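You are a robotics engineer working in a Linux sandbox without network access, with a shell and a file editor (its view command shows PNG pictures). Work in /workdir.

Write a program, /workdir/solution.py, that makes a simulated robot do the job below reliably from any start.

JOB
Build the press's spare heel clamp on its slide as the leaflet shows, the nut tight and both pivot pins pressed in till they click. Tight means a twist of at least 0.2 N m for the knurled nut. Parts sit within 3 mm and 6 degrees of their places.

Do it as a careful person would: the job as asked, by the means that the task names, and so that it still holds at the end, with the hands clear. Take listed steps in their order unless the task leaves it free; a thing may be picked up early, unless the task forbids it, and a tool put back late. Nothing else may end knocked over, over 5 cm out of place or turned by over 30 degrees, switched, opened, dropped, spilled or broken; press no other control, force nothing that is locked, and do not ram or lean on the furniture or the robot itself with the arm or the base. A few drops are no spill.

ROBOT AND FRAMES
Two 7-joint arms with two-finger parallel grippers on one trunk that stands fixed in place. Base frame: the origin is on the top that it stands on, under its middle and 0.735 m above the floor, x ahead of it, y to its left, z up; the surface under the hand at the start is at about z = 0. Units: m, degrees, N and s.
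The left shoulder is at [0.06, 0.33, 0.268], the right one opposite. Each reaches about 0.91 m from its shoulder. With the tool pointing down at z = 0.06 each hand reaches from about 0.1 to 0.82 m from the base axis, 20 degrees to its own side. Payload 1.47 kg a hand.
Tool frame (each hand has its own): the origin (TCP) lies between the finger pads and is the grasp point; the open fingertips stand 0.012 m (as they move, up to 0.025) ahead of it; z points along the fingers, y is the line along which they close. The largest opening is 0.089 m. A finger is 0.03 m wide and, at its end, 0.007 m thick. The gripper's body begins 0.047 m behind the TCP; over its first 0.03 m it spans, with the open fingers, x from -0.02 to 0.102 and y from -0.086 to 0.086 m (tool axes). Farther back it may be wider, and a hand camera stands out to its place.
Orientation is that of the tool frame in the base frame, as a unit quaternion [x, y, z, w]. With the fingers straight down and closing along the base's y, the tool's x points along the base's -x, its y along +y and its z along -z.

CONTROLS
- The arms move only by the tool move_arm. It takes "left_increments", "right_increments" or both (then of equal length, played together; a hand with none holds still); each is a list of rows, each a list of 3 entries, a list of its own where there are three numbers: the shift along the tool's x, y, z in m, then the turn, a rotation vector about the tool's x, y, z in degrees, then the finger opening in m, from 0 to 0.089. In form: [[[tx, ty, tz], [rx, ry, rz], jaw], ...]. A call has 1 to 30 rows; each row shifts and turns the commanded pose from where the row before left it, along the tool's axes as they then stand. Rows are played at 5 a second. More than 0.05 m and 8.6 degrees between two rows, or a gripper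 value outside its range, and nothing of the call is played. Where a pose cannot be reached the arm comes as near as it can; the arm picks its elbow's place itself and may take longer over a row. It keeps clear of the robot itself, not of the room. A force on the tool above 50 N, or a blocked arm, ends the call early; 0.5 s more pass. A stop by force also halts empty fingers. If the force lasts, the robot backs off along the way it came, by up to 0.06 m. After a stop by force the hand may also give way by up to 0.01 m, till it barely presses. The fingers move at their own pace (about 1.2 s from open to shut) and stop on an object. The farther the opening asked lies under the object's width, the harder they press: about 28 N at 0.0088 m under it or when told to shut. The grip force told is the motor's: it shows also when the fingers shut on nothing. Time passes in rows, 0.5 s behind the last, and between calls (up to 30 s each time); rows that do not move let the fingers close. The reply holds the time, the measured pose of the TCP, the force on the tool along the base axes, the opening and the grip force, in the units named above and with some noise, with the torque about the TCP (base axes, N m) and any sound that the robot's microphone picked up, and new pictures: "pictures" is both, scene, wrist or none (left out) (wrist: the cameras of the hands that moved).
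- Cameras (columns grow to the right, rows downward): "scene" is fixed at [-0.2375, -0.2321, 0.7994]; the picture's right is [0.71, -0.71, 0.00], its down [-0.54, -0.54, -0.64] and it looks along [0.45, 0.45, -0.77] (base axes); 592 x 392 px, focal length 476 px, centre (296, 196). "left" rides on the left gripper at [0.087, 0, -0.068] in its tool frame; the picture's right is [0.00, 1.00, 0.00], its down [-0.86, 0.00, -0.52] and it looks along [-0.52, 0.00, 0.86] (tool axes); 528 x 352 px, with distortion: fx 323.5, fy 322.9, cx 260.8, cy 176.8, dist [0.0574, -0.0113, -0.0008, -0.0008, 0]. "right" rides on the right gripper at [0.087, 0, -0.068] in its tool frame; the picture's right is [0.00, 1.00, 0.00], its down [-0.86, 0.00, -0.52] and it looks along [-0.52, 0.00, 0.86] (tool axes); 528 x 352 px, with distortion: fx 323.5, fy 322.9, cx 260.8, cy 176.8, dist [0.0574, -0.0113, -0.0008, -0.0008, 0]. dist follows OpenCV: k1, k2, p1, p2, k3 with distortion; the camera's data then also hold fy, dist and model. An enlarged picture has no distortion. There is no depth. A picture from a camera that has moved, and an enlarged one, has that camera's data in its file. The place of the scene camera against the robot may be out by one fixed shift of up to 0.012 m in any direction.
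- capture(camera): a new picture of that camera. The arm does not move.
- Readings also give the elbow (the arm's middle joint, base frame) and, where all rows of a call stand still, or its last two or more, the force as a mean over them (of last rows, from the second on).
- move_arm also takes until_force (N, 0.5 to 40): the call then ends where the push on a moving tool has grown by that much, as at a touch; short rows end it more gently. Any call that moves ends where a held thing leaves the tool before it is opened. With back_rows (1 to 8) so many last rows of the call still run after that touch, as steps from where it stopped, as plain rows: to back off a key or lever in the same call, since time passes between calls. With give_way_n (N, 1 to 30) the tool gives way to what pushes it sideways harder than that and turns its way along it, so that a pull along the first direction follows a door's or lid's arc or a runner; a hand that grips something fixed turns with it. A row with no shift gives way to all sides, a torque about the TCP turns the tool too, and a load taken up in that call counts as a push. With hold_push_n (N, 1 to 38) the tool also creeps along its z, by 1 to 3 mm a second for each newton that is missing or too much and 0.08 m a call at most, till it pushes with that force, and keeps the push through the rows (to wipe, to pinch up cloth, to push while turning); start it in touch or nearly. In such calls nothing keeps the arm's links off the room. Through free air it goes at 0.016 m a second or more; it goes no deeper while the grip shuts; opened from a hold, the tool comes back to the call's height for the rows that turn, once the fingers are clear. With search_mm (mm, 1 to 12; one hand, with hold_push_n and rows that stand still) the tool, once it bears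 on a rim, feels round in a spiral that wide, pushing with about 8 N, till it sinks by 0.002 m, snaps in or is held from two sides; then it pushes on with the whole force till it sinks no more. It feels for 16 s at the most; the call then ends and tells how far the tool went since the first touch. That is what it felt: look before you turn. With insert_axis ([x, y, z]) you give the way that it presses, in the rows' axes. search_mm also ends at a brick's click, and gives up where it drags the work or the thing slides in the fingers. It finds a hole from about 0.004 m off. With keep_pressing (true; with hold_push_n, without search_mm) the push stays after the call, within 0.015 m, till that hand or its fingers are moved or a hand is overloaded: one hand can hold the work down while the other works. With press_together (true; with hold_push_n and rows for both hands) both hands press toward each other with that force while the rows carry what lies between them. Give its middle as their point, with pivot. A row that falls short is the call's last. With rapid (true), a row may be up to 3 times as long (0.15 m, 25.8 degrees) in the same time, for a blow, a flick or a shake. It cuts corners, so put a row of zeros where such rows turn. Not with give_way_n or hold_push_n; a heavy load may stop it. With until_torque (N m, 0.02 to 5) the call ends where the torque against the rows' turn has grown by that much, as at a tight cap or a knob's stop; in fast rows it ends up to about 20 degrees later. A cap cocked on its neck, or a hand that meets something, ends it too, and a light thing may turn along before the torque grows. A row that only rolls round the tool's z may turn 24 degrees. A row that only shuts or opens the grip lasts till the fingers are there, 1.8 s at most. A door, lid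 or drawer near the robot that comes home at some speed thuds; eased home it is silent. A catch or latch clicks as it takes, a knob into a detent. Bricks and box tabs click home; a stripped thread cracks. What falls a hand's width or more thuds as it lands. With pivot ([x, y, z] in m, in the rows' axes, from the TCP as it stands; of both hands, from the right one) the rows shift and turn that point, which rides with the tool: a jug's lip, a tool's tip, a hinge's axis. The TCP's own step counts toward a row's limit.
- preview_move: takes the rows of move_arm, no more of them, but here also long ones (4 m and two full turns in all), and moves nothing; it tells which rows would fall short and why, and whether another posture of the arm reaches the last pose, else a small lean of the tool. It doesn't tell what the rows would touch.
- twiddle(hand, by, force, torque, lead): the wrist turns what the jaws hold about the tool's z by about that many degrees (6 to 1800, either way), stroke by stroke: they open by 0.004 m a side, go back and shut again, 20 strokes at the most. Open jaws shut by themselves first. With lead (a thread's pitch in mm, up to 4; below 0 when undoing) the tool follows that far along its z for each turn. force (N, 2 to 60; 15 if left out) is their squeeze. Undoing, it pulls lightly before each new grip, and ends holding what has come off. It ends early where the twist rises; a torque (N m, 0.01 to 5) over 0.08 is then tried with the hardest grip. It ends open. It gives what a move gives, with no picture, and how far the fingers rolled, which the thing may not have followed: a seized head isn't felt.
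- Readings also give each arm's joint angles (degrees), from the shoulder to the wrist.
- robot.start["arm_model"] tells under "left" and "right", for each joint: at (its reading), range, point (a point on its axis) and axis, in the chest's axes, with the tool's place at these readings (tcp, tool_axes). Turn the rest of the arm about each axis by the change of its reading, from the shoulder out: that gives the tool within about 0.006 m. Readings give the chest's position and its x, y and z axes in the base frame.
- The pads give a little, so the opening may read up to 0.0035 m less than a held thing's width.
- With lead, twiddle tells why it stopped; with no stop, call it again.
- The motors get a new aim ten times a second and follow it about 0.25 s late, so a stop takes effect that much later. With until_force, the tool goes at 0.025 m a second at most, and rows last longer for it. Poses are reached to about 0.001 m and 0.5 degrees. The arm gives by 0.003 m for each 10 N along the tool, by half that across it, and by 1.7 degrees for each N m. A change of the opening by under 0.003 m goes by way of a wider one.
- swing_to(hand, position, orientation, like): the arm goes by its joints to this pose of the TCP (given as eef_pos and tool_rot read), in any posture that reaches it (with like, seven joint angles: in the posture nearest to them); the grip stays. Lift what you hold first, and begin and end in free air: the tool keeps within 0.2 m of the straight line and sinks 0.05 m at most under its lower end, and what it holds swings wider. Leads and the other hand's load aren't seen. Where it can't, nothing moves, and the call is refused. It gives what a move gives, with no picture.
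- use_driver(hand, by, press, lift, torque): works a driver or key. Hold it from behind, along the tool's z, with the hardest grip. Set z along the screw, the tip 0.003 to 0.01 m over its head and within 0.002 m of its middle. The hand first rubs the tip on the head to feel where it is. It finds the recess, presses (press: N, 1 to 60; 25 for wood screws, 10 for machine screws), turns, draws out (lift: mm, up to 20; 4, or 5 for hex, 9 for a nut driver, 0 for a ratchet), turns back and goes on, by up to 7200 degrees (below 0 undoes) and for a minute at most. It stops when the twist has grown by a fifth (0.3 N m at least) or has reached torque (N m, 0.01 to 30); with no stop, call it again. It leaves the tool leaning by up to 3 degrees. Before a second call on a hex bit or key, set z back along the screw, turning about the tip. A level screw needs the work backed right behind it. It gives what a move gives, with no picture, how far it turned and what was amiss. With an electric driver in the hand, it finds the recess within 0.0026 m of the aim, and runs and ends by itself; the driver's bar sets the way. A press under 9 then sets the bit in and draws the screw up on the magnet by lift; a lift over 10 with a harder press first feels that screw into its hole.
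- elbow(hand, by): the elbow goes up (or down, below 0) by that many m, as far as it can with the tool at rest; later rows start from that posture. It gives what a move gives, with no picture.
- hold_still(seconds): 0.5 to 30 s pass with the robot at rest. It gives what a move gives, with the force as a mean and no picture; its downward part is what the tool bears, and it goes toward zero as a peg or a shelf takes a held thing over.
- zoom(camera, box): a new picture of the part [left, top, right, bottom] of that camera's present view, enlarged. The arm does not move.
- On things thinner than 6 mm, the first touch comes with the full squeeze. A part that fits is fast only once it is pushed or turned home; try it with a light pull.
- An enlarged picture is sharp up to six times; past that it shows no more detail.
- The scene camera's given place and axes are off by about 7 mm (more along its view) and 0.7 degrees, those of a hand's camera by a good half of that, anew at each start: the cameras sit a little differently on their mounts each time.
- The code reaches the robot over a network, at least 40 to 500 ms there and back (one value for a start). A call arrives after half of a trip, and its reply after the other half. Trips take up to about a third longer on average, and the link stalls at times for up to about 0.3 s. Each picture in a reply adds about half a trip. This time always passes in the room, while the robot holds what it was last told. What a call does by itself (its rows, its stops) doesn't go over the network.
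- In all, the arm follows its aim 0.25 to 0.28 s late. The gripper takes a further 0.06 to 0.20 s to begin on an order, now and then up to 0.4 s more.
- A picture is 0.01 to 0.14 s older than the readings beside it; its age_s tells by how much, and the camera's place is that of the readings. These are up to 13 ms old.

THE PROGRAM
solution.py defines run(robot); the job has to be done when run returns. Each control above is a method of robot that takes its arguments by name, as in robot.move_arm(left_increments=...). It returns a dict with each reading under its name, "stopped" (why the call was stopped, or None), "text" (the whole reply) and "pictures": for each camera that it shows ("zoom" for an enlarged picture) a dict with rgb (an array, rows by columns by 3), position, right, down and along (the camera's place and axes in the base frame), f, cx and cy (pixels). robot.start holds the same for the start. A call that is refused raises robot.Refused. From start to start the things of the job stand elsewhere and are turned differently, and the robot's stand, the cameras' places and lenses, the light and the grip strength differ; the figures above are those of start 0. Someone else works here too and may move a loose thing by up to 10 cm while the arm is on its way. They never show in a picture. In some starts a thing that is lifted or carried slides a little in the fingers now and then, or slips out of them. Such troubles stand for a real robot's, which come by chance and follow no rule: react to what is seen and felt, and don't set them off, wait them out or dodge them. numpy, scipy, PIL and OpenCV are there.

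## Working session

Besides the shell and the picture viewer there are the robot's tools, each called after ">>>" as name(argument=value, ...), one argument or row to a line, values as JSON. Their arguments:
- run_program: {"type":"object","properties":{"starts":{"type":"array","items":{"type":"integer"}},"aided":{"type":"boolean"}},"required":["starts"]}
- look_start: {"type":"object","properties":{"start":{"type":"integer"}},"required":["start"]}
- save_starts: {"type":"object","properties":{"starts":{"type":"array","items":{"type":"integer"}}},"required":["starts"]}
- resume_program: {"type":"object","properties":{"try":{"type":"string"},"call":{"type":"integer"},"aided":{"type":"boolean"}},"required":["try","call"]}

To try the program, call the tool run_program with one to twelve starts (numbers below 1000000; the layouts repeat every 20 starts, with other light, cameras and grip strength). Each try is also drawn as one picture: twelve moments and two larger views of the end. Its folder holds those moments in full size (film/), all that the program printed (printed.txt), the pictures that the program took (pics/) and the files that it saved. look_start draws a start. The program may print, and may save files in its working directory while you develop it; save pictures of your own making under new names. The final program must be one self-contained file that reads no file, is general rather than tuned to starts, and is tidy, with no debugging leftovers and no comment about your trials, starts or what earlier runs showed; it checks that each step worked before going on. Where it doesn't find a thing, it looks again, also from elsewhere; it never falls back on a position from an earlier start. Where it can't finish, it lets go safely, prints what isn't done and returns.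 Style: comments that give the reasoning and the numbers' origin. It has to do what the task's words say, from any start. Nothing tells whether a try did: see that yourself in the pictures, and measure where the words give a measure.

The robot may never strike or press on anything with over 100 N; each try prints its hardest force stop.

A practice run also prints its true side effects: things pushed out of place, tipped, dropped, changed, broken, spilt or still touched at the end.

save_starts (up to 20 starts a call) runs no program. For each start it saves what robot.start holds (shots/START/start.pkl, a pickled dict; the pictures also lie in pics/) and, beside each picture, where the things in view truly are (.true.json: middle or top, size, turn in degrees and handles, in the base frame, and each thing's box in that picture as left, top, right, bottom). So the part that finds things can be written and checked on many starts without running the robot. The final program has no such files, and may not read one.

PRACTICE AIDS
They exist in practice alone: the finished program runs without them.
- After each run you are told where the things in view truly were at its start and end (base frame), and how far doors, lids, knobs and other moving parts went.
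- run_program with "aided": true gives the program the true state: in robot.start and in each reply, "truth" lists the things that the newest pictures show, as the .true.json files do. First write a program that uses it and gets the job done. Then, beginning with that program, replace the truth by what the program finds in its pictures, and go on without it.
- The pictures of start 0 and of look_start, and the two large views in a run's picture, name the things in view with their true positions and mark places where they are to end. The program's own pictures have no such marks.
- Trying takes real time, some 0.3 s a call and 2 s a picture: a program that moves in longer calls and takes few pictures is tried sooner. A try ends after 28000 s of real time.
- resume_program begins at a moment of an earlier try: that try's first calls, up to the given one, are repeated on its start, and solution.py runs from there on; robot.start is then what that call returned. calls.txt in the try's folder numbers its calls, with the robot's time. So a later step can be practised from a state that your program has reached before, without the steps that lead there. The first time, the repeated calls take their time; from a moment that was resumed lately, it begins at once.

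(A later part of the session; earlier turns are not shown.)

>>> run_program(
  starts=[78,129,96,139,134,77,131,141,142,143,145,150],
)

```text
start 78: the program ran to its end; ended at 715 s after 328 calls; force stops 0; side effects: none; picture: runs/041_start78/film.png
truly, at the start (base frame, m): height ring middle [0.225, -0.027, 0.006], turned -180.0 degrees; last pin middle [0.113, 0.049, 0.038], turned -154.0 degrees; heel band middle [0.325, 0.487, 0.018], turned -102.0 degrees; clamp arm middle [0.296, 0.313, 0.014], turned -88.0 degrees; clamp arm middle [0.214, 0.386, 0.014], turned -92.0 degrees; tie bar middle [0.317, -0.073, 0.005], turned -95.0 degrees; knurled nut middle [0.141, -0.072, 0.009], turned 161.0 degrees; pivot pin middle [0.09, 0.096, 0.024], turned -154.0 degrees; pivot pin middle [0.136, 0.002, 0.024], turned -154.0 degrees; heel clamp leaflet middle [0.536, 0.213, 0.133], turned -85.0 degrees; cedar heel block middle [0.292, -0.206, 0.025], turned 4.0 degrees; pin block middle [0.113, 0.049, 0.014], turned -64.0 degrees
truly, at the end (base frame, m): height ring middle [0.219, 0.135, 0.024], turned -178.0 degrees; last pin middle [0.22, 0.134, 0.04], turned 159.0 degrees; heel band middle [0.243, 0.134, 0.036], turned -90.0 degrees; clamp arm middle [0.258, 0.198, 0.032], turned -90.0 degrees; clamp arm middle [0.258, 0.072, 0.032], turned -90.0 degrees; tie bar middle [0.327, 0.135, 0.035], turned -90.0 degrees; knurled nut middle [0.291, 0.135, 0.037], turned -178.0 degrees; pivot pin middle [0.24, 0.067, 0.026], turned -151.0 degrees; pivot pin middle [0.24, 0.203, 0.026], turned 170.0 degrees; heel clamp leaflet middle [0.536, 0.213, 0.133], turned -85.0 degrees; shoe tree leaflet middle [0.519, -0.42, 0.133],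 turned -90.0 degrees; cedar toe block middle [0.298, -0.499, 0.026], turned -168.0 degrees; cedar side wing middle [0.194, -0.522, 0.024], turned -43.0 degrees; brass tube middle [0.214, -0.34, 0.018], turned 180.0 degrees; tube rest middle [0.195, -0.34, 0.009], turned -90.0 degrees; brass tube middle [0.174, -0.34, 0.018], turned 180.0 degrees

start 129: the program ran to its end; ended at 729 s after 345 calls; force stops 0; side effects: none; picture: runs/041_start129/film.png
truly, at the start (base frame, m): height ring middle [0.275, -0.062, 0.006], turned 180.0 degrees; last pin middle [0.108, -0.104, 0.038], turned -156.0 degrees; heel band middle [0.297, 0.437, 0.018], turned -96.0 degrees; clamp arm middle [0.124, 0.223, 0.014], turned -75.0 degrees; clamp arm middle [0.315, 0.331, 0.014], turned -77.0 degrees; tie bar middle [0.38, -0.065, 0.005], turned -99.0 degrees; knurled nut middle [0.277, -0.125, 0.009], turned 162.0 degrees; pivot pin middle [0.087, -0.057, 0.024], turned -156.0 degrees; pivot pin middle [0.129, -0.152, 0.024], turned -156.0 degrees; heel clamp leaflet middle [0.56, -0.006, 0.133], turned -79.0 degrees; cedar heel block middle [0.292, -0.256, 0.025], turned 4.0 degrees; pin block middle [0.108, -0.104, 0.014], turned -66.0 degrees
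truly, at the end (base frame, m): height ring middle [0.22, 0.085, 0.024], turned 177.0 degrees; last pin middle [0.22, 0.085, 0.04], turned -162.0 degrees; heel band middle [0.242, 0.085, 0.036], turned -89.0 degrees; clamp arm middle [0.259, 0.148, 0.032], turned -89.0 degrees; clamp arm middle [0.259, 0.023, 0.032], turned -90.0 degrees; tie bar middle [0.328, 0.086, 0.035], turned -90.0 degrees; knurled nut middle [0.291, 0.085, 0.037], turned 111.0 degrees; pivot pin middle [0.24, 0.017, 0.026], turned -157.0 degrees; pivot pin middle [0.24, 0.153, 0.026], turned 115.0 degrees; shoe tree leaflet middle [0.519, -0.47, 0.133], turned -90.0 degrees; cedar toe block middle [0.298, -0.549, 0.026], turned -168.0 degrees; cedar side wing middle [0.194, -0.572, 0.024], turned -43.0 degrees; brass tube middle [0.214, -0.39, 0.018], turned 180.0 degrees; tube rest middle [0.195, -0.39, 0.009], turned -90.0 degrees; brass tube middle [0.174, -0.39, 0.018], turned 180.0 degrees; cedar heel block middle [0.292, -0.256, 0.025], turned 4.0 degrees

start 96: the program ran to its end; ended at 665 s after 331 calls; force stops 0; side effects: none; picture: runs/041_start96/film.png
truly, at the start (base frame, m): height ring middle [0.272, -0.038, 0.006], turned 155.0 degrees; last pin middle [0.174, -0.082, 0.038], turned 171.0 degrees; heel band middle [0.179, 0.491, 0.018], turned -94.0 degrees; clamp arm middle [0.264, 0.29, 0.014], turned -96.0 degrees; clamp arm middle [0.226, 0.39, 0.014], turned -100.0 degrees; tie bar middle [0.389, -0.064, 0.005], turned -105.0 degrees; knurled nut middle [0.244, -0.117, 0.009], turned 151.0 degrees; pivot pin middle [0.182, -0.031, 0.024], turned 171.0 degrees; pivot pin middle [0.166, -0.133, 0.024], turned 171.0 degrees; heel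 clamp leaflet middle [0.571, 0.099, 0.133], turned -98.0 degrees; cedar heel block middle [0.292, -0.206, 0.025], turned 4.0 degrees; pin block middle [0.174, -0.082, 0.014], turned -99.0 degrees
truly, at the end (base frame, m): height ring middle [0.221, 0.135, 0.024], turned 164.0 degrees; last pin middle [0.22, 0.135, 0.04], turned 176.0 degrees; heel band middle [0.244, 0.135, 0.036], turned -90.0 degrees; clamp arm middle [0.259, 0.197, 0.032], turned -90.0 degrees; clamp arm middle [0.259, 0.072, 0.032], turned -90.0 degrees; tie bar middle [0.329, 0.134, 0.035], turned -90.0 degrees; knurled nut middle [0.291, 0.135, 0.037], turned -162.0 degrees; pivot pin middle [0.24, 0.203, 0.026], turned 165.0 degrees; pivot pin middle [0.24, 0.067, 0.026], turned -159.0 degrees; shoe tree leaflet middle [0.519, -0.42, 0.133], turned -90.0 degrees; heel clamp leaflet middle [0.571, 0.099, 0.133], turned -98.0 degrees; cedar toe block middle [0.298, -0.499, 0.026], turned -168.0 degrees; cedar side wing middle [0.194, -0.522, 0.024], turned -43.0 degrees; brass tube middle [0.214, -0.34, 0.018], turned 180.0 degrees; tube rest middle [0.195, -0.34, 0.009], turned -90.0 degrees; brass tube middle [0.174, -0.34, 0.018], turned 180.0 degrees

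start 139: the program ran to its end; ended at 644 s after 296 calls; force stops 0; side effects: none; picture: runs/041_start139/film.png
truly, at the start (base frame, m): height ring middle [0.405, -0.271, 0.006], turned -135.0 degrees; last pin middle [0.406, -0.378, 0.038], turned -130.0 degrees; heel band middle [0.066, 0.161, 0.018], turned -58.0 degrees; clamp arm middle [0.141, -0.103, 0.014], turned -37.0 degrees; clamp arm middle [0.17, 0.035, 0.014], turned -40.0 degrees; tie bar middle [0.496, -0.252, 0.005], turned -48.0 degrees; knurled nut middle [0.458, -0.338, 0.009], turned -156.0 degrees; pivot pin middle [0.366, -0.344, 0.024], turned -130.0 degrees; pivot pin middle [0.445, -0.412, 0.024], turned -130.0 degrees; pin block middle [0.406, -0.378, 0.014], turned -40.0 degrees; heel clamp leaflet middle [0.57, -0.01, 0.133], turned -60.0 degrees; brass tube middle [0.576, -0.541, 0.018], turned -135.0 degrees; cedar heel block middle [0.564, -0.363, 0.025], turned 49.0 degrees; brass tube middle [0.604, -0.513, 0.018], turned -135.0 degrees; tube rest middle [0.591, -0.527, 0.009], turned -45.0 degrees; cedar side wing middle [0.718, -0.656, 0.024], turned 2.0 degrees
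truly, at the end (base frame, m): height ring middle [0.272, -0.173, 0.024], turned -133.0 degrees; last pin middle [0.273, -0.173, 0.04], turned -127.0 degrees; heel band middle [0.289, -0.156, 0.036], turned -45.0 degrees; clamp arm middle [0.256, -0.102, 0.032], turned -45.0 degrees; clamp arm middle [0.345, -0.19, 0.032], turned -45.0 degrees; tie bar middle [0.35, -0.097, 0.035], turned -45.0 degrees; knurled nut middle [0.322, -0.123, 0.037], turned -167.0 degrees; pivot pin middle [0.238, -0.111, 0.026], turned -14.0 degrees; pivot pin middle [0.335, -0.207, 0.026], turned -129.0 degrees; heel clamp leaflet middle [0.57, -0.01, 0.133], turned -60.0 degrees

start 134: the program ran to its end; ended at 642 s after 329 calls; force stops 0; side effects: none; picture: runs/041_start134/film.png
truly, at the start (base frame, m): height ring middle [0.221, -0.422, 0.006], turned -178.0 degrees; last pin middle [0.14, -0.467, 0.038], turned 160.0 degrees; heel band middle [0.235, 0.078, 0.018], turned -85.0 degrees; clamp arm middle [0.158, -0.112, 0.014], turned -87.0 degrees; clamp arm middle [0.346, -0.072, 0.014], turned -87.0 degrees; tie bar middle [0.328, -0.474, 0.005], turned -97.0 degrees; knurled nut middle [0.247, -0.501, 0.009], turned 162.0 degrees; pivot pin middle [0.157, -0.418, 0.024], turned 160.0 degrees; pivot pin middle [0.122, -0.516, 0.024], turned 160.0 degrees; brass tube middle [0.174, -0.74, 0.018], turned 180.0 degrees; brass tube middle [0.214, -0.74, 0.018], turned 180.0 degrees; tube rest middle [0.195, -0.74, 0.009], turned -90.0 degrees; cedar side wing middle [0.194, -0.922, 0.024], turned -43.0 degrees; cedar heel block middle [0.292, -0.606, 0.025], turned 4.0 degrees; cedar toe block middle [0.298, -0.899, 0.026], turned -168.0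 degrees; pin block middle [0.14, -0.467, 0.014], turned -110.0 degrees
truly, at the end (base frame, m): height ring middle [0.22, -0.265, 0.024], turned -129.0 degrees; last pin middle [0.22, -0.265, 0.04], turned -160.0 degrees; heel band middle [0.243, -0.265, 0.036], turned -90.0 degrees; clamp arm middle [0.259, -0.202, 0.032], turned -90.0 degrees; clamp arm middle [0.259, -0.328, 0.032], turned -90.0 degrees; tie bar middle [0.329, -0.266, 0.035], turned -90.0 degrees; knurled nut middle [0.291, -0.265, 0.037], turned -164.0 degrees; pivot pin middle [0.24, -0.197, 0.026], turned -94.0 degrees; pivot pin middle [0.24, -0.333, 0.026], turned -152.0 degrees; brass tube middle [0.174, -0.74, 0.018], turned 180.0 degrees; tube rest middle [0.195, -0.74, 0.009], turned -90.0 degrees; brass tube middle [0.214, -0.74, 0.018], turned 180.0 degrees; cedar side wing middle [0.194, -0.922, 0.024], turned -43.0 degrees

start 77: the program ran to its end; ended at 765 s after 330 calls; force stops 0; side effects: none; picture: runs/041_start77/film.png
truly, at the start (base frame, m): height ring middle [0.267, -0.515, 0.006], turned 179.0 degrees; last pin middle [0.156, -0.596, 0.038], turned 151.0 degrees; heel band middle [0.15, -0.015, 0.018], turned -87.0 degrees; clamp arm middle [0.157, -0.216, 0.014], turned -96.0 degrees; clamp arm middle [0.142, -0.13, 0.014], turned -101.0 degrees; tie bar middle [0.319, -0.561, 0.005], turned -92.0 degrees; knurled nut middle [0.259, -0.582, 0.009], turned -160.0 degrees; pivot pin middle [0.181, -0.551, 0.024], turned 151.0 degrees; pivot pin middle [0.13, -0.642, 0.024], turned 151.0 degrees; brass tube middle [0.174, -0.84, 0.018], turned 180.0 degrees; pin block middle [0.156, -0.596, 0.014], turned -119.0 degrees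; brass tube middle [0.214, -0.84, 0.018], turned 180.0 degrees; tube rest middle [0.195, -0.84, 0.009], turned -90.0 degrees; cedar heel block middle [0.292, -0.706, 0.025], turned 4.0 degrees; cedar side wing middle [0.194, -1.021, 0.024], turned -43.0 degrees
truly, at the end (base frame, m): height ring middle [0.219, -0.366, 0.024], turned -166.0 degrees; last pin middle [0.22, -0.365, 0.04], turned -164.0 degrees; heel band middle [0.243, -0.365, 0.036], turned -90.0 degrees; clamp arm middle [0.259, -0.302, 0.032], turned -91.0 degrees; clamp arm middle [0.258, -0.428, 0.032], turned -90.0 degrees; tie bar middle [0.327, -0.365, 0.035], turned -90.0 degrees; knurled nut middle [0.291, -0.365, 0.037], turned -130.0 degrees; pivot pin middle [0.24, -0.297, 0.026], turned -106.0 degrees; pivot pin middle [0.24, -0.433, 0.026], turned 155.0 degrees; brass tube middle [0.174, -0.84, 0.018], turned 180.0 degrees; pin block middle [0.156, -0.595, 0.014], turned -119.0 degrees; tube rest middle [0.195, -0.84, 0.009], turned -90.0 degrees; brass tube middle [0.214, -0.84, 0.018], turned 180.0 degrees; cedar heel block middle [0.292, -0.706, 0.025], turned 4.0 degrees

start 131: the program ran to its end; ended at 807 s after 347 calls; force stops 0; side effects: none; picture: runs/041_start131/film.png
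truly, at the start (base frame, m): height ring middle [0.212, -0.537, 0.006], turned 163.0 degrees; last pin middle [0.125, -0.495, 0.038], turned -158.0 degrees; clamp arm middle [0.308, -0.144, 0.014], turned -88.0 degrees; tie bar middle [0.361, -0.574, 0.005], turned -114.0 degrees; knurled nut middle [0.267, -0.572, 0.009], turned 162.0 degrees; pivot pin middle [0.106, -0.447, 0.024], turned -158.0 degrees; pivot pin middle [0.145, -0.543, 0.024], turned -158.0 degrees; brass tube middle [0.174, -0.84, 0.018], turned 180.0 degrees; brass tube middle [0.214, -0.84, 0.018], turned 180.0 degrees; tube rest middle [0.195, -0.84, 0.009], turned -90.0 degrees; cedar heel block middle [0.292, -0.706, 0.025], turned 4.0 degrees; pin block middle [0.125, -0.495, 0.014], turned -68.0 degrees; heel clamp leaflet middle [0.552, -0.257, 0.133], turned -76.0 degrees; cedar side wing middle [0.194, -1.022, 0.024], turned -43.0 degrees; cedar toe block middle [0.298, -0.999, 0.026], turned -168.0 degrees
truly, at the end (base frame, m): height ring middle [0.22, -0.365, 0.024], turned 169.0 degrees; last pin middle [0.219, -0.365, 0.04], turned -97.0 degrees; heel band middle [0.243, -0.365, 0.036], turned -90.0 degrees; clamp arm middle [0.258, -0.303, 0.032], turned -90.0 degrees; clamp arm middle [0.259, -0.428, 0.032], turned -90.0 degrees; tie bar middle [0.328, -0.366, 0.035], turned -90.0 degrees; knurled nut middle [0.291, -0.365, 0.037], turned 178.0 degrees; pivot pin middle [0.24, -0.297, 0.026], turned -157.0 degrees; pivot pin middle [0.24, -0.433, 0.026], turned -156.0 degrees; brass tube middle [0.174, -0.84, 0.018], turned 180.0 degrees; tube rest middle [0.195, -0.84, 0.009], turned -90.0 degrees; brass tube middle [0.214, -0.84, 0.018], turned 180.0 degrees;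 pin block middle [0.125, -0.496, 0.014], turned -68.0 degrees; cedar heel block middle [0.292, -0.706, 0.025], turned 4.0 degrees

start 141: the program ran to its end; ended at 725 s after 340 calls; force stops 0; side effects: none; picture: runs/041_start141/film.png
truly, at the start (base frame, m): height ring middle [0.227, -0.015, 0.006], turned 175.0 degrees; last pin middle [0.118, -0.077, 0.038], turned -150.0 degrees; heel band middle [0.196, 0.477, 0.018], turned -88.0 degrees; clamp arm middle [0.229, 0.302, 0.014], turned -95.0 degrees; clamp arm middle [0.31, 0.382, 0.014], turned -93.0 degrees; tie bar middle [0.32, -0.075, 0.005], turned -74.0 degrees; knurled nut middle [0.214, -0.078, 0.009], turned 157.0 degrees; pivot pin middle [0.092, -0.032, 0.024], turned -150.0 degrees; pivot pin middle [0.144, -0.123, 0.024], turned -150.0 degrees; heel clamp leaflet middle [0.502, 0.032, 0.133], turned -91.0 degrees; cedar heel block middle [0.292, -0.206, 0.025], turned 4.0 degrees
truly, at the end (base frame, m): height ring middle [0.22, 0.135, 0.024], turned -171.0 degrees; last pin middle [0.22, 0.135, 0.04], turned 178.0 degrees; heel band middle [0.244, 0.136, 0.036], turned -90.0 degrees; clamp arm middle [0.258, 0.198, 0.032], turned -90.0 degrees; clamp arm middle [0.259, 0.073, 0.032], turned -90.0 degrees; tie bar middle [0.329, 0.136, 0.035], turned -90.0 degrees; knurled nut middle [0.291, 0.135, 0.037], turned -155.0 degrees; pivot pin middle [0.24, 0.203, 0.026], turned 160.0 degrees; pivot pin middle [0.24, 0.067, 0.026], turned -130.0 degrees; shoe tree leaflet middle [0.519, -0.42, 0.133], turned -90.0 degrees; heel clamp leaflet middle [0.502, 0.032, 0.133], turned -91.0 degrees; cedar toe block middle [0.298, -0.499, 0.026], turned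 -168.0 degrees; cedar side wing middle [0.194, -0.522, 0.024], turned -43.0 degrees; brass tube middle [0.214, -0.34, 0.018], turned 180.0 degrees; tube rest middle [0.195, -0.34, 0.009], turned -90.0 degrees; brass tube middle [0.174, -0.34, 0.018], turned 180.0 degrees

start 142: the program ran to its end; ended at 454 s after 197 calls; force stops 0; side effects: none; picture: runs/041_start142/film.png
truly, at the start (base frame, m): height ring middle [0.234, -0.01, 0.006], turned -161.0 degrees; last pin middle [0.138, -0.091, 0.038], turned 161.0 degrees; heel band middle [0.215, 0.52, 0.018], turned -102.0 degrees; clamp arm middle [0.261, 0.326, 0.014], turned -91.0 degrees; clamp arm middle [0.314, 0.397, 0.014], turned -85.0 degrees; tie bar middle [0.385, -0.007, 0.005], turned -93.0 degrees; knurled nut middle [0.325, -0.041, 0.009], turned 144.0 degrees; pivot pin middle [0.155, -0.042, 0.024], turned 161.0 degrees; pivot pin middle [0.12, -0.14, 0.024], turned 161.0 degrees; heel clamp leaflet middle [0.545, 0.192, 0.133], turned -88.0 degrees; cedar heel block middle [0.292, -0.206, 0.025], turned 4.0 degrees; pin block middle [0.138, -0.091, 0.014], turned -109.0 degrees
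truly, at the end (base frame, m): height ring middle [0.22, 0.134, 0.024], turned -99.0 degrees; last pin middle [0.264, -0.073, 0.013], turned 160.0 degrees; heel band middle [0.215, 0.52, 0.018], turned -102.0 degrees; clamp arm middle [0.261, 0.326, 0.014], turned -91.0 degrees; clamp arm middle [0.314, 0.397, 0.014], turned -85.0 degrees; tie bar middle [0.385, -0.007, 0.005], turned -93.0 degrees; knurled nut middle [0.325, -0.041, 0.009], turned 144.0 degrees; pivot pin middle [0.167, -0.064, 0.024], turned 156.0 degrees; pivot pin middle [0.126, -0.158, 0.024], turned 156.0 degrees; heel clamp leaflet middle [0.545, 0.192, 0.133], turned -88.0 degrees; shoe tree leaflet middle [0.519, -0.42, 0.133], turned -90.0 degrees; cedar toe block middle [0.298, -0.499, 0.026], turned -168.0 degrees; cedar side wing middle [0.194, -0.522, 0.024], turned -43.0 degrees; brass tube middle [0.214, -0.34, 0.018], turned 180.0 degrees; tube rest middle [0.195, -0.34, 0.009], turned -90.0 degrees; brass tube middle [0.174, -0.34, 0.018], turned 180.0 degrees

start 143: the program ran to its end; ended at 607 s after 303 calls; force stops 0; side effects: none; picture: runs/041_start143/film.png
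truly, at the start (base frame, m): height ring middle [0.23, -0.014, 0.006], turned -144.0 degrees; last pin middle [0.128, 0.004, 0.038], turned -155.0 degrees; heel band middle [0.321, 0.497, 0.018], turned -71.0 degrees; clamp arm middle [0.244, 0.323, 0.014], turned -92.0 degrees; clamp arm middle [0.272, 0.392, 0.014], turned -92.0 degrees; tie bar middle [0.356, -0.074, 0.005], turned -94.0 degrees; knurled nut middle [0.285, -0.112, 0.009], turned 166.0 degrees; pivot pin middle [0.106, 0.051, 0.024], turned -155.0 degrees; pivot pin middle [0.15, -0.043, 0.024], turned -155.0 degrees; heel clamp leaflet middle [0.514, 0.16, 0.133], turned -89.0 degrees; pin block middle [0.128, 0.004, 0.014], turned -65.0 degrees; cedar heel block middle [0.292, -0.206, 0.025], turned 4.0 degrees
truly, at the end (base frame, m): height ring middle [0.219, 0.134, 0.024], turned -140.0 degrees; last pin middle [0.22, 0.135, 0.04], turned -152.0 degrees; heel band middle [0.243, 0.135, 0.036], turned -90.0 degrees; clamp arm middle [0.258, 0.197, 0.032], turned -90.0 degrees; clamp arm middle [0.259, 0.072, 0.032], turned -91.0 degrees; tie bar middle [0.329, 0.134, 0.035], turned -90.0 degrees; knurled nut middle [0.291, 0.135, 0.037], turned -168.0 degrees; pivot pin middle [0.24, 0.203, 0.026], turned 101.0 degrees; pivot pin middle [0.24, 0.067, 0.026], turned -146.0 degrees; heel clamp leaflet middle [0.514, 0.16, 0.133], turned -89.0 degrees; shoe tree leaflet middle [0.519, -0.42, 0.133], turned -90.0 degrees; cedar toe block middle [0.298, -0.499, 0.026], turned -168.0 degrees; cedar side wing middle [0.194, -0.522, 0.024], turned -43.0 degrees; brass tube middle [0.214, -0.34, 0.018], turned 180.0 degrees; tube rest middle [0.195, -0.34, 0.009], turned -90.0 degrees; brass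 tube middle [0.174, -0.34, 0.018], turned 180.0 degrees

start 145: the program ran to its end; ended at 727 s after 376 calls; force stops 0; side effects: none; picture: runs/041_start145/film.png
truly, at the start (base frame, m): height ring middle [0.242, -0.045, 0.006], turned -159.0 degrees; last pin middle [0.122, -0.061, 0.038], turned 175.0 degrees; heel band middle [0.268, 0.478, 0.018], turned -100.0 degrees; clamp arm middle [0.324, 0.311, 0.014], turned -92.0 degrees; clamp arm middle [0.223, 0.382, 0.014], turned -85.0 degrees; tie bar middle [0.392, 0.039, 0.005], turned -89.0 degrees; knurled nut middle [0.305, -0.118, 0.009], turned 147.0 degrees; pivot pin middle [0.127, -0.009, 0.024], turned 175.0 degrees; pivot pin middle [0.117, -0.113, 0.024], turned 175.0 degrees; heel clamp leaflet middle [0.559, 0.065, 0.133], turned -98.0 degrees; cedar heel block middle [0.292, -0.206, 0.025], turned 4.0 degrees
truly, at the end (base frame, m): height ring middle [0.221, 0.135, 0.024], turned -158.0 degrees; last pin middle [0.22, 0.135, 0.04], turned 172.0 degrees; heel band middle [0.243, 0.134, 0.036], turned -90.0 degrees; clamp arm middle [0.259, 0.197, 0.032], turned -90.0 degrees; clamp arm middle [0.259, 0.072, 0.032], turned -90.0 degrees; tie bar middle [0.328, 0.135, 0.035], turned -90.0 degrees; knurled nut middle [0.291, 0.135, 0.037], turned 168.0 degrees; pivot pin middle [0.24, 0.203, 0.026], turned 117.0 degrees; pivot pin middle [0.24, 0.067, 0.026], turned 176.0 degrees; shoe tree leaflet middle [0.519, -0.42, 0.133], turned -90.0 degrees; heel clamp leaflet middle [0.559, 0.065, 0.133], turned -98.0 degrees; cedar toe block middle [0.299, -0.499, 0.026], turned -168.0 degrees; cedar side wing middle [0.194, -0.521, 0.024], turned -43.0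 degrees; brass tube middle [0.214, -0.34, 0.018], turned 180.0 degrees; tube rest middle [0.195, -0.34, 0.009], turned -90.0 degrees; brass tube middle [0.174, -0.34, 0.018], turned 180.0 degrees

start 150: the program ran to its end; ended at 815 s after 377 calls; force stops 0; side effects: none; picture: runs/041_start150/film.png
truly, at the start (base frame, m): height ring middle [0.247, -0.011, 0.006], turned 161.0 degrees; last pin middle [0.128, -0.008, 0.038], turned -157.0 degrees; heel band middle [0.337, 0.518, 0.018], turned -80.0 degrees; clamp arm middle [0.281, 0.309, 0.014], turned -103.0 degrees; clamp arm middle [0.302, 0.398, 0.014], turned -85.0 degrees; tie bar middle [0.319, -0.069, 0.005], turned -85.0 degrees; knurled nut middle [0.268, -0.074, 0.009], turned -163.0 degrees; pivot pin middle [0.107, 0.04, 0.024], turned -157.0 degrees; pivot pin middle [0.148, -0.056, 0.024], turned -157.0 degrees; heel clamp leaflet middle [0.563, 0.094, 0.133], turned -72.0 degrees; cedar heel block middle [0.292, -0.206, 0.025], turned 4.0 degrees; pin block middle [0.128, -0.008, 0.014], turned -67.0 degrees
truly, at the end (base frame, m): height ring middle [0.22, 0.134, 0.024], turned -118.0 degrees; last pin middle [0.22, 0.135, 0.04], turned -152.0 degrees; heel band middle [0.243, 0.134, 0.036], turned -90.0 degrees; clamp arm middle [0.259, 0.197, 0.032], turned -90.0 degrees; clamp arm middle [0.259, 0.072, 0.032], turned -90.0 degrees; tie bar middle [0.329, 0.135, 0.035], turned -90.0 degrees; knurled nut middle [0.291, 0.135, 0.037], turned -99.0 degrees; pivot pin middle [0.24, 0.203, 0.026], turned 92.0 degrees; pivot pin middle [0.24, 0.067, 0.026], turned -158.0 degrees; shoe tree leaflet middle [0.519, -0.42, 0.133], turned -90.0 degrees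; heel clamp leaflet middle [0.563, 0.094, 0.133], turned -72.0 degrees; cedar toe block middle [0.298, -0.499, 0.026], turned -168.0 degrees; cedar side wing middle [0.194, -0.522, 0.024], turned -43.0 degrees; brass tube middle [0.214, -0.34, 0.018], turned 180.0 degrees; tube rest middle [0.195, -0.34, 0.009], turned -90.0 degrees; brass tube middle [0.174, -0.34, 0.018], turned 180.0 degrees
```

```bash
cd /workdir && cat runs/041_start142/dbg.txt | cut -c1-220
```

```text
leaflet 0.99 (546.5,192.5,-13.9,2.5,tilt3)
  sight 0 height ring 0.97 (238.2,-9.3,0.0,17.4)
  sight 0 last pin 0.85 (143.8,-86.7,28.0,71.0)
  sight 0 heel band 0.76 (266.1,498.7,0.0,-11.2)
  sight 0 knurled nut 0.79 (326.8,-37.6,0.0,-6.7)
  sight 0 red arm 0.93 (246.3,328.9,0.0,-1.2)
  sight 0 green arm 0.95 (299.3,384.5,0.0,5.0)
  sight 0 red arm's pivot pin 0.84 (161.5,-38.5,28.0,82.4)
  sight 0 tie bar 0.93 (388.0,-6.1,0.0,87.2)
  sight 1 heel band 0.97 (262.2,513.3,0.0,-12.2)
  sight 1 red arm 0.95 (243.0,336.6,0.0,-1.5)
  sight 1 green arm 0.85 (296.2,395.5,0.0,5.0)
  sight 2 height ring 0.78 (236.0,-12.4,0.0,19.3)
  sight 2 last pin 0.66 (142.7,-92.5,28.0,67.5)
  sight 2 knurled nut 0.81 (325.1,-43.5,0.0,0.3)
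  sight 2 red arm's pivot pin 0.93 (159.4,-44.7,28.0,72.8)
  sight 2 green arm's pivot pin 0.85 (126.1,-139.9,28.0,67.8)
  sight 2 tie bar 0.81 (383.5,-7.9,0.0,87.1)
== height ring 33.5
  STATE 0
  choose left 0.87 0.87 True [array([-63., 385.,  27.,   7.,   0.,   0.]), array([-50., 256.,  45.,   5.,   0.,   0.])]
  cal left (220.2,135.1,0.0,0.0) [ -1.2   1.3 -12.7] [-0.1 -0.3  0. ]
  choose left 0.87 0.87 True [array([-63., 385.,  27.,   7.,   0.,   0.]), array([-51., 252.,  45.,   6.,   0.,   0.])]
  sight 8 height ring 0.98 (234.1,-9.5,0.0,17.6)
  grip 75.6 34.9 26.6 miss [-0.2 -1.3  0.8] [0.4 0.5 0.2]
  held 9 1.0 [ 0.5 -0.5 -0.2] [-0.1 -0.4  0.1] 34.9
  down [ 0.4 -0.9  8.1] [-0.5 -0.4  0.2]
  search [ 0.2 -0.  -0.3] [0.5 0.4 1.7] : [-0.0005, 0.0015, -0.0085] | stopped in row 3 (left hand): it sank and bears again, or is held from two sides
  check 10 height ring 0.95 (0.1,-0.0,0.0,-0.1)
== last pin 92.1
  STATE 1
  choose left 1.58 1.58 True [array([-79., 428.,  69.,  11.,   2., -10.]), array([-51., 251.,  71.,  51.,   8.,  -6.])]
  sight 11 last pin 0.77 (138.2,-91.5,28.0,67.7)
  grip 102.0 9.6 27.5 miss [1.  1.1 0.8] [-0.2 -0.4 -0.1]
  held first 0.7
  held 12 0.82 [16.5 -0.8  6.3] [ 0.4 -2.5 -1.2] 9.6
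  held first 0.27
  held 13 0.93 [16.9  1.4  5.4] [ -1.1 -17.2   0.6] 9.6
  held 14 0.98 [-1.  -0.3  0.9] [ 0.3  0.9 -1. ] 9.6
  down [ 0.6 -0.2 10.9] [-1.2 -0.4  1.1]
  again [ 0.4 -0.  10.9] [-0.8  0.8  0.6]
  search [ 2.5  2.8 10.4] [-2.3  2.1  7.1] : [0.002, 0.0028, -0.0004]
  held 15 0.96 [1.2 0.1 0.2] [-0.   0.8  0.6] 9.6
  down [ 0.7  0.6 11. ] [0.8 0.5 0.4]
  again [ 0.9 -0.3 11.2] [ 0.1 -0.1  0.9]
  search [6.6 2.1 9.1] [-1.3  1.7  9. ] : [0.0047, 0.002, -0.0019]
  held 16 0.96 [ 1.2 -0.6  1.3] [ 0.7  0.8 -1.4] 9.6
  down [ 0.2 -0.2  8.5] [-1.1  0.4  0.6]
  again [-0.3 -0.3  8.4] [-0.3 -0.3 -0.1]
  search [-5.5  3.5  6.6] [ 1.6 -1.8  7.5] : [-0.0057, 0.0038, -0.0019]
last pin: it does not go onto its seat
SETBACK 237.9 [107.7 -20.6 118.2]
  sight 17 last pin 0.4 (146.0,-110.9,28.0,68.0)
  cands 17 [(0.56, '(120.0,-41.1,13.9,113.2,tilt90)'), (0.5, '(119.8,-52.4,24.0,-3.3)'), (0.48, '(122.3,-52.8,13.9,-69.7,tilt90)')]
  examine 18 last pin 0.67 (120.0,-41.1,13.9,113.2,tilt90) (123.6,-53.1,12.4,-57.3,tilt96)
  STATE 2
  STATE 3
  stopover (263.5,-84.5,13.9,-72.0,tilt90) False
  choose left 4.22 4.22 True [array([-80., 378.,  45., -77., -13.,  -9.]), array([-64., 456.,  45., -98.,   0.,   0.])]
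  sight 20 last pin 0.89 (123.1,-53.3,14.9,-65.7,tilt96)
  grip 271.1 12.0 27.8 miss [-1.1 -1.2 -0.4] [0.5 0.2 0. ]
last pin: it lay awkwardly and had to be moved first
SETBACK 289.2 [262.6 -78.7 115.7]
  cands 21 [(0.6, '(264.9,-81.5,13.9,-71.6,tilt90)'), (0.53, '(260.7,-70.3,13.9,106.7,tilt90)'), (0.4, '(255.8,-79.5,24.0,1.5)')]
  examine 22 last pin 0.7 (264.9,-81.5,13.9,-71.6,tilt90) (263.2,-82.6,13.7,-94.3,tilt95)
  STATE 4
  STATE 5
  stopover (255.3,-83.7,13.9,-120.0,tilt90) False
  choose left 0.94 0.94 True [array([-64., 475.,  30.,  -8.,  -1.,  -5.]), array([-66., 467.,  28., -54.,  -0.,   0.])]
  sight 24 last pin 0.8 (263.5,-83.1,14.8,-71.9,tilt95)
  grip 324.3 9.5 28.1 miss [-0.2  0.3 -0.4] [-1.5 -0.6  0.1]
last pin: it lay awkwardly and had to be moved first
SETBACK 341.3 [246.8 -97.8 100. ]
  cands 25 [(0.66, '(259.3,-81.3,13.9,-116.5,tilt90)'), (0.61, '(264.7,-70.6,13.9,63.6,tilt90)'), (0.52, '(257.0,-82.3,24.0,-1.2)')]
  examine 26 last pin 0.65 (259.3,-81.3,13.9,-116.5,tilt90) (259.1,-81.0,14.0,-120.1,tilt94)
  STATE 6
  STATE 7
last pin: neither hand can get hold of it
SETBACK 353.4 [259.1 -81.   14.7]
  cands 28 [(0.62, '(259.5,-81.4,13.9,-117.8,tilt90)'), (0.55, '(265.5,-70.5,13.9,62.1,tilt90)'), (0.34, '(58.6,-271.8,24.0,2.0)')]
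  examine 29 last pin 0.69 (259.5,-81.4,13.9,-117.8,tilt90) (258.9,-81.3,14.0,-132.5,tilt94)
  STATE 8
  STATE 9
last pin: neither hand can get hold of it
SETBACK 376.2 [258.9 -81.3  14.6]
  cands 31 [(0.61, '(258.6,-81.2,13.9,-119.4,tilt90)'), (0.56, '(264.9,-71.0,13.9,63.3,tilt90)'), (0.38, '(259.4,-83.6,24.0,3.4)')]
  examine 32 last pin 0.73 (258.6,-81.2,13.9,-119.4,tilt90) (258.9,-81.2,14.0,-120.2,tilt94)
  STATE 10
  STATE 11
last pin: neither hand can get hold of it
SETBACK 396.6 [258.9 -81.2  14.7]
  cands 34 [(0.7, '(259.6,-81.2,13.9,-118.0,tilt90)'), (0.58, '(265.5,-70.5,13.9,62.0,tilt90)'), (0.45, '(265.3,-76.8,24.0,5.3)')]
  examine 35 last pin 0.69 (259.6,-81.2,13.9,-118.0,tilt90) (258.9,-81.2,13.3,-109.1,tilt94)
  STATE 12
  STATE 13
last pin: neither hand can get hold of it
SETBACK 417.7 [258.9 -81.2  14.7]
  cands 37 [(0.62, '(259.6,-81.5,13.9,-116.8,tilt90)'), (0.56, '(265.1,-70.8,13.9,63.3,tilt90)'), (0.42, '(257.2,-83.7,24.0,-3.8)')]
  examine 38 last pin 0.78 (259.6,-81.5,13.9,-116.8,tilt90) (259.0,-81.2,13.6,-131.8,tilt95)
  STATE 14
  STATE 15
last pin: neither hand can get hold of it
SETBACK 440.1 [259.  -81.2  14.8]
Stopped: the last pin could not be fitted.
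Not done: last pin, heel band, knurled nut, red arm, green arm, red arm's pivot pin, green arm's pivot pin, tie bar.
```

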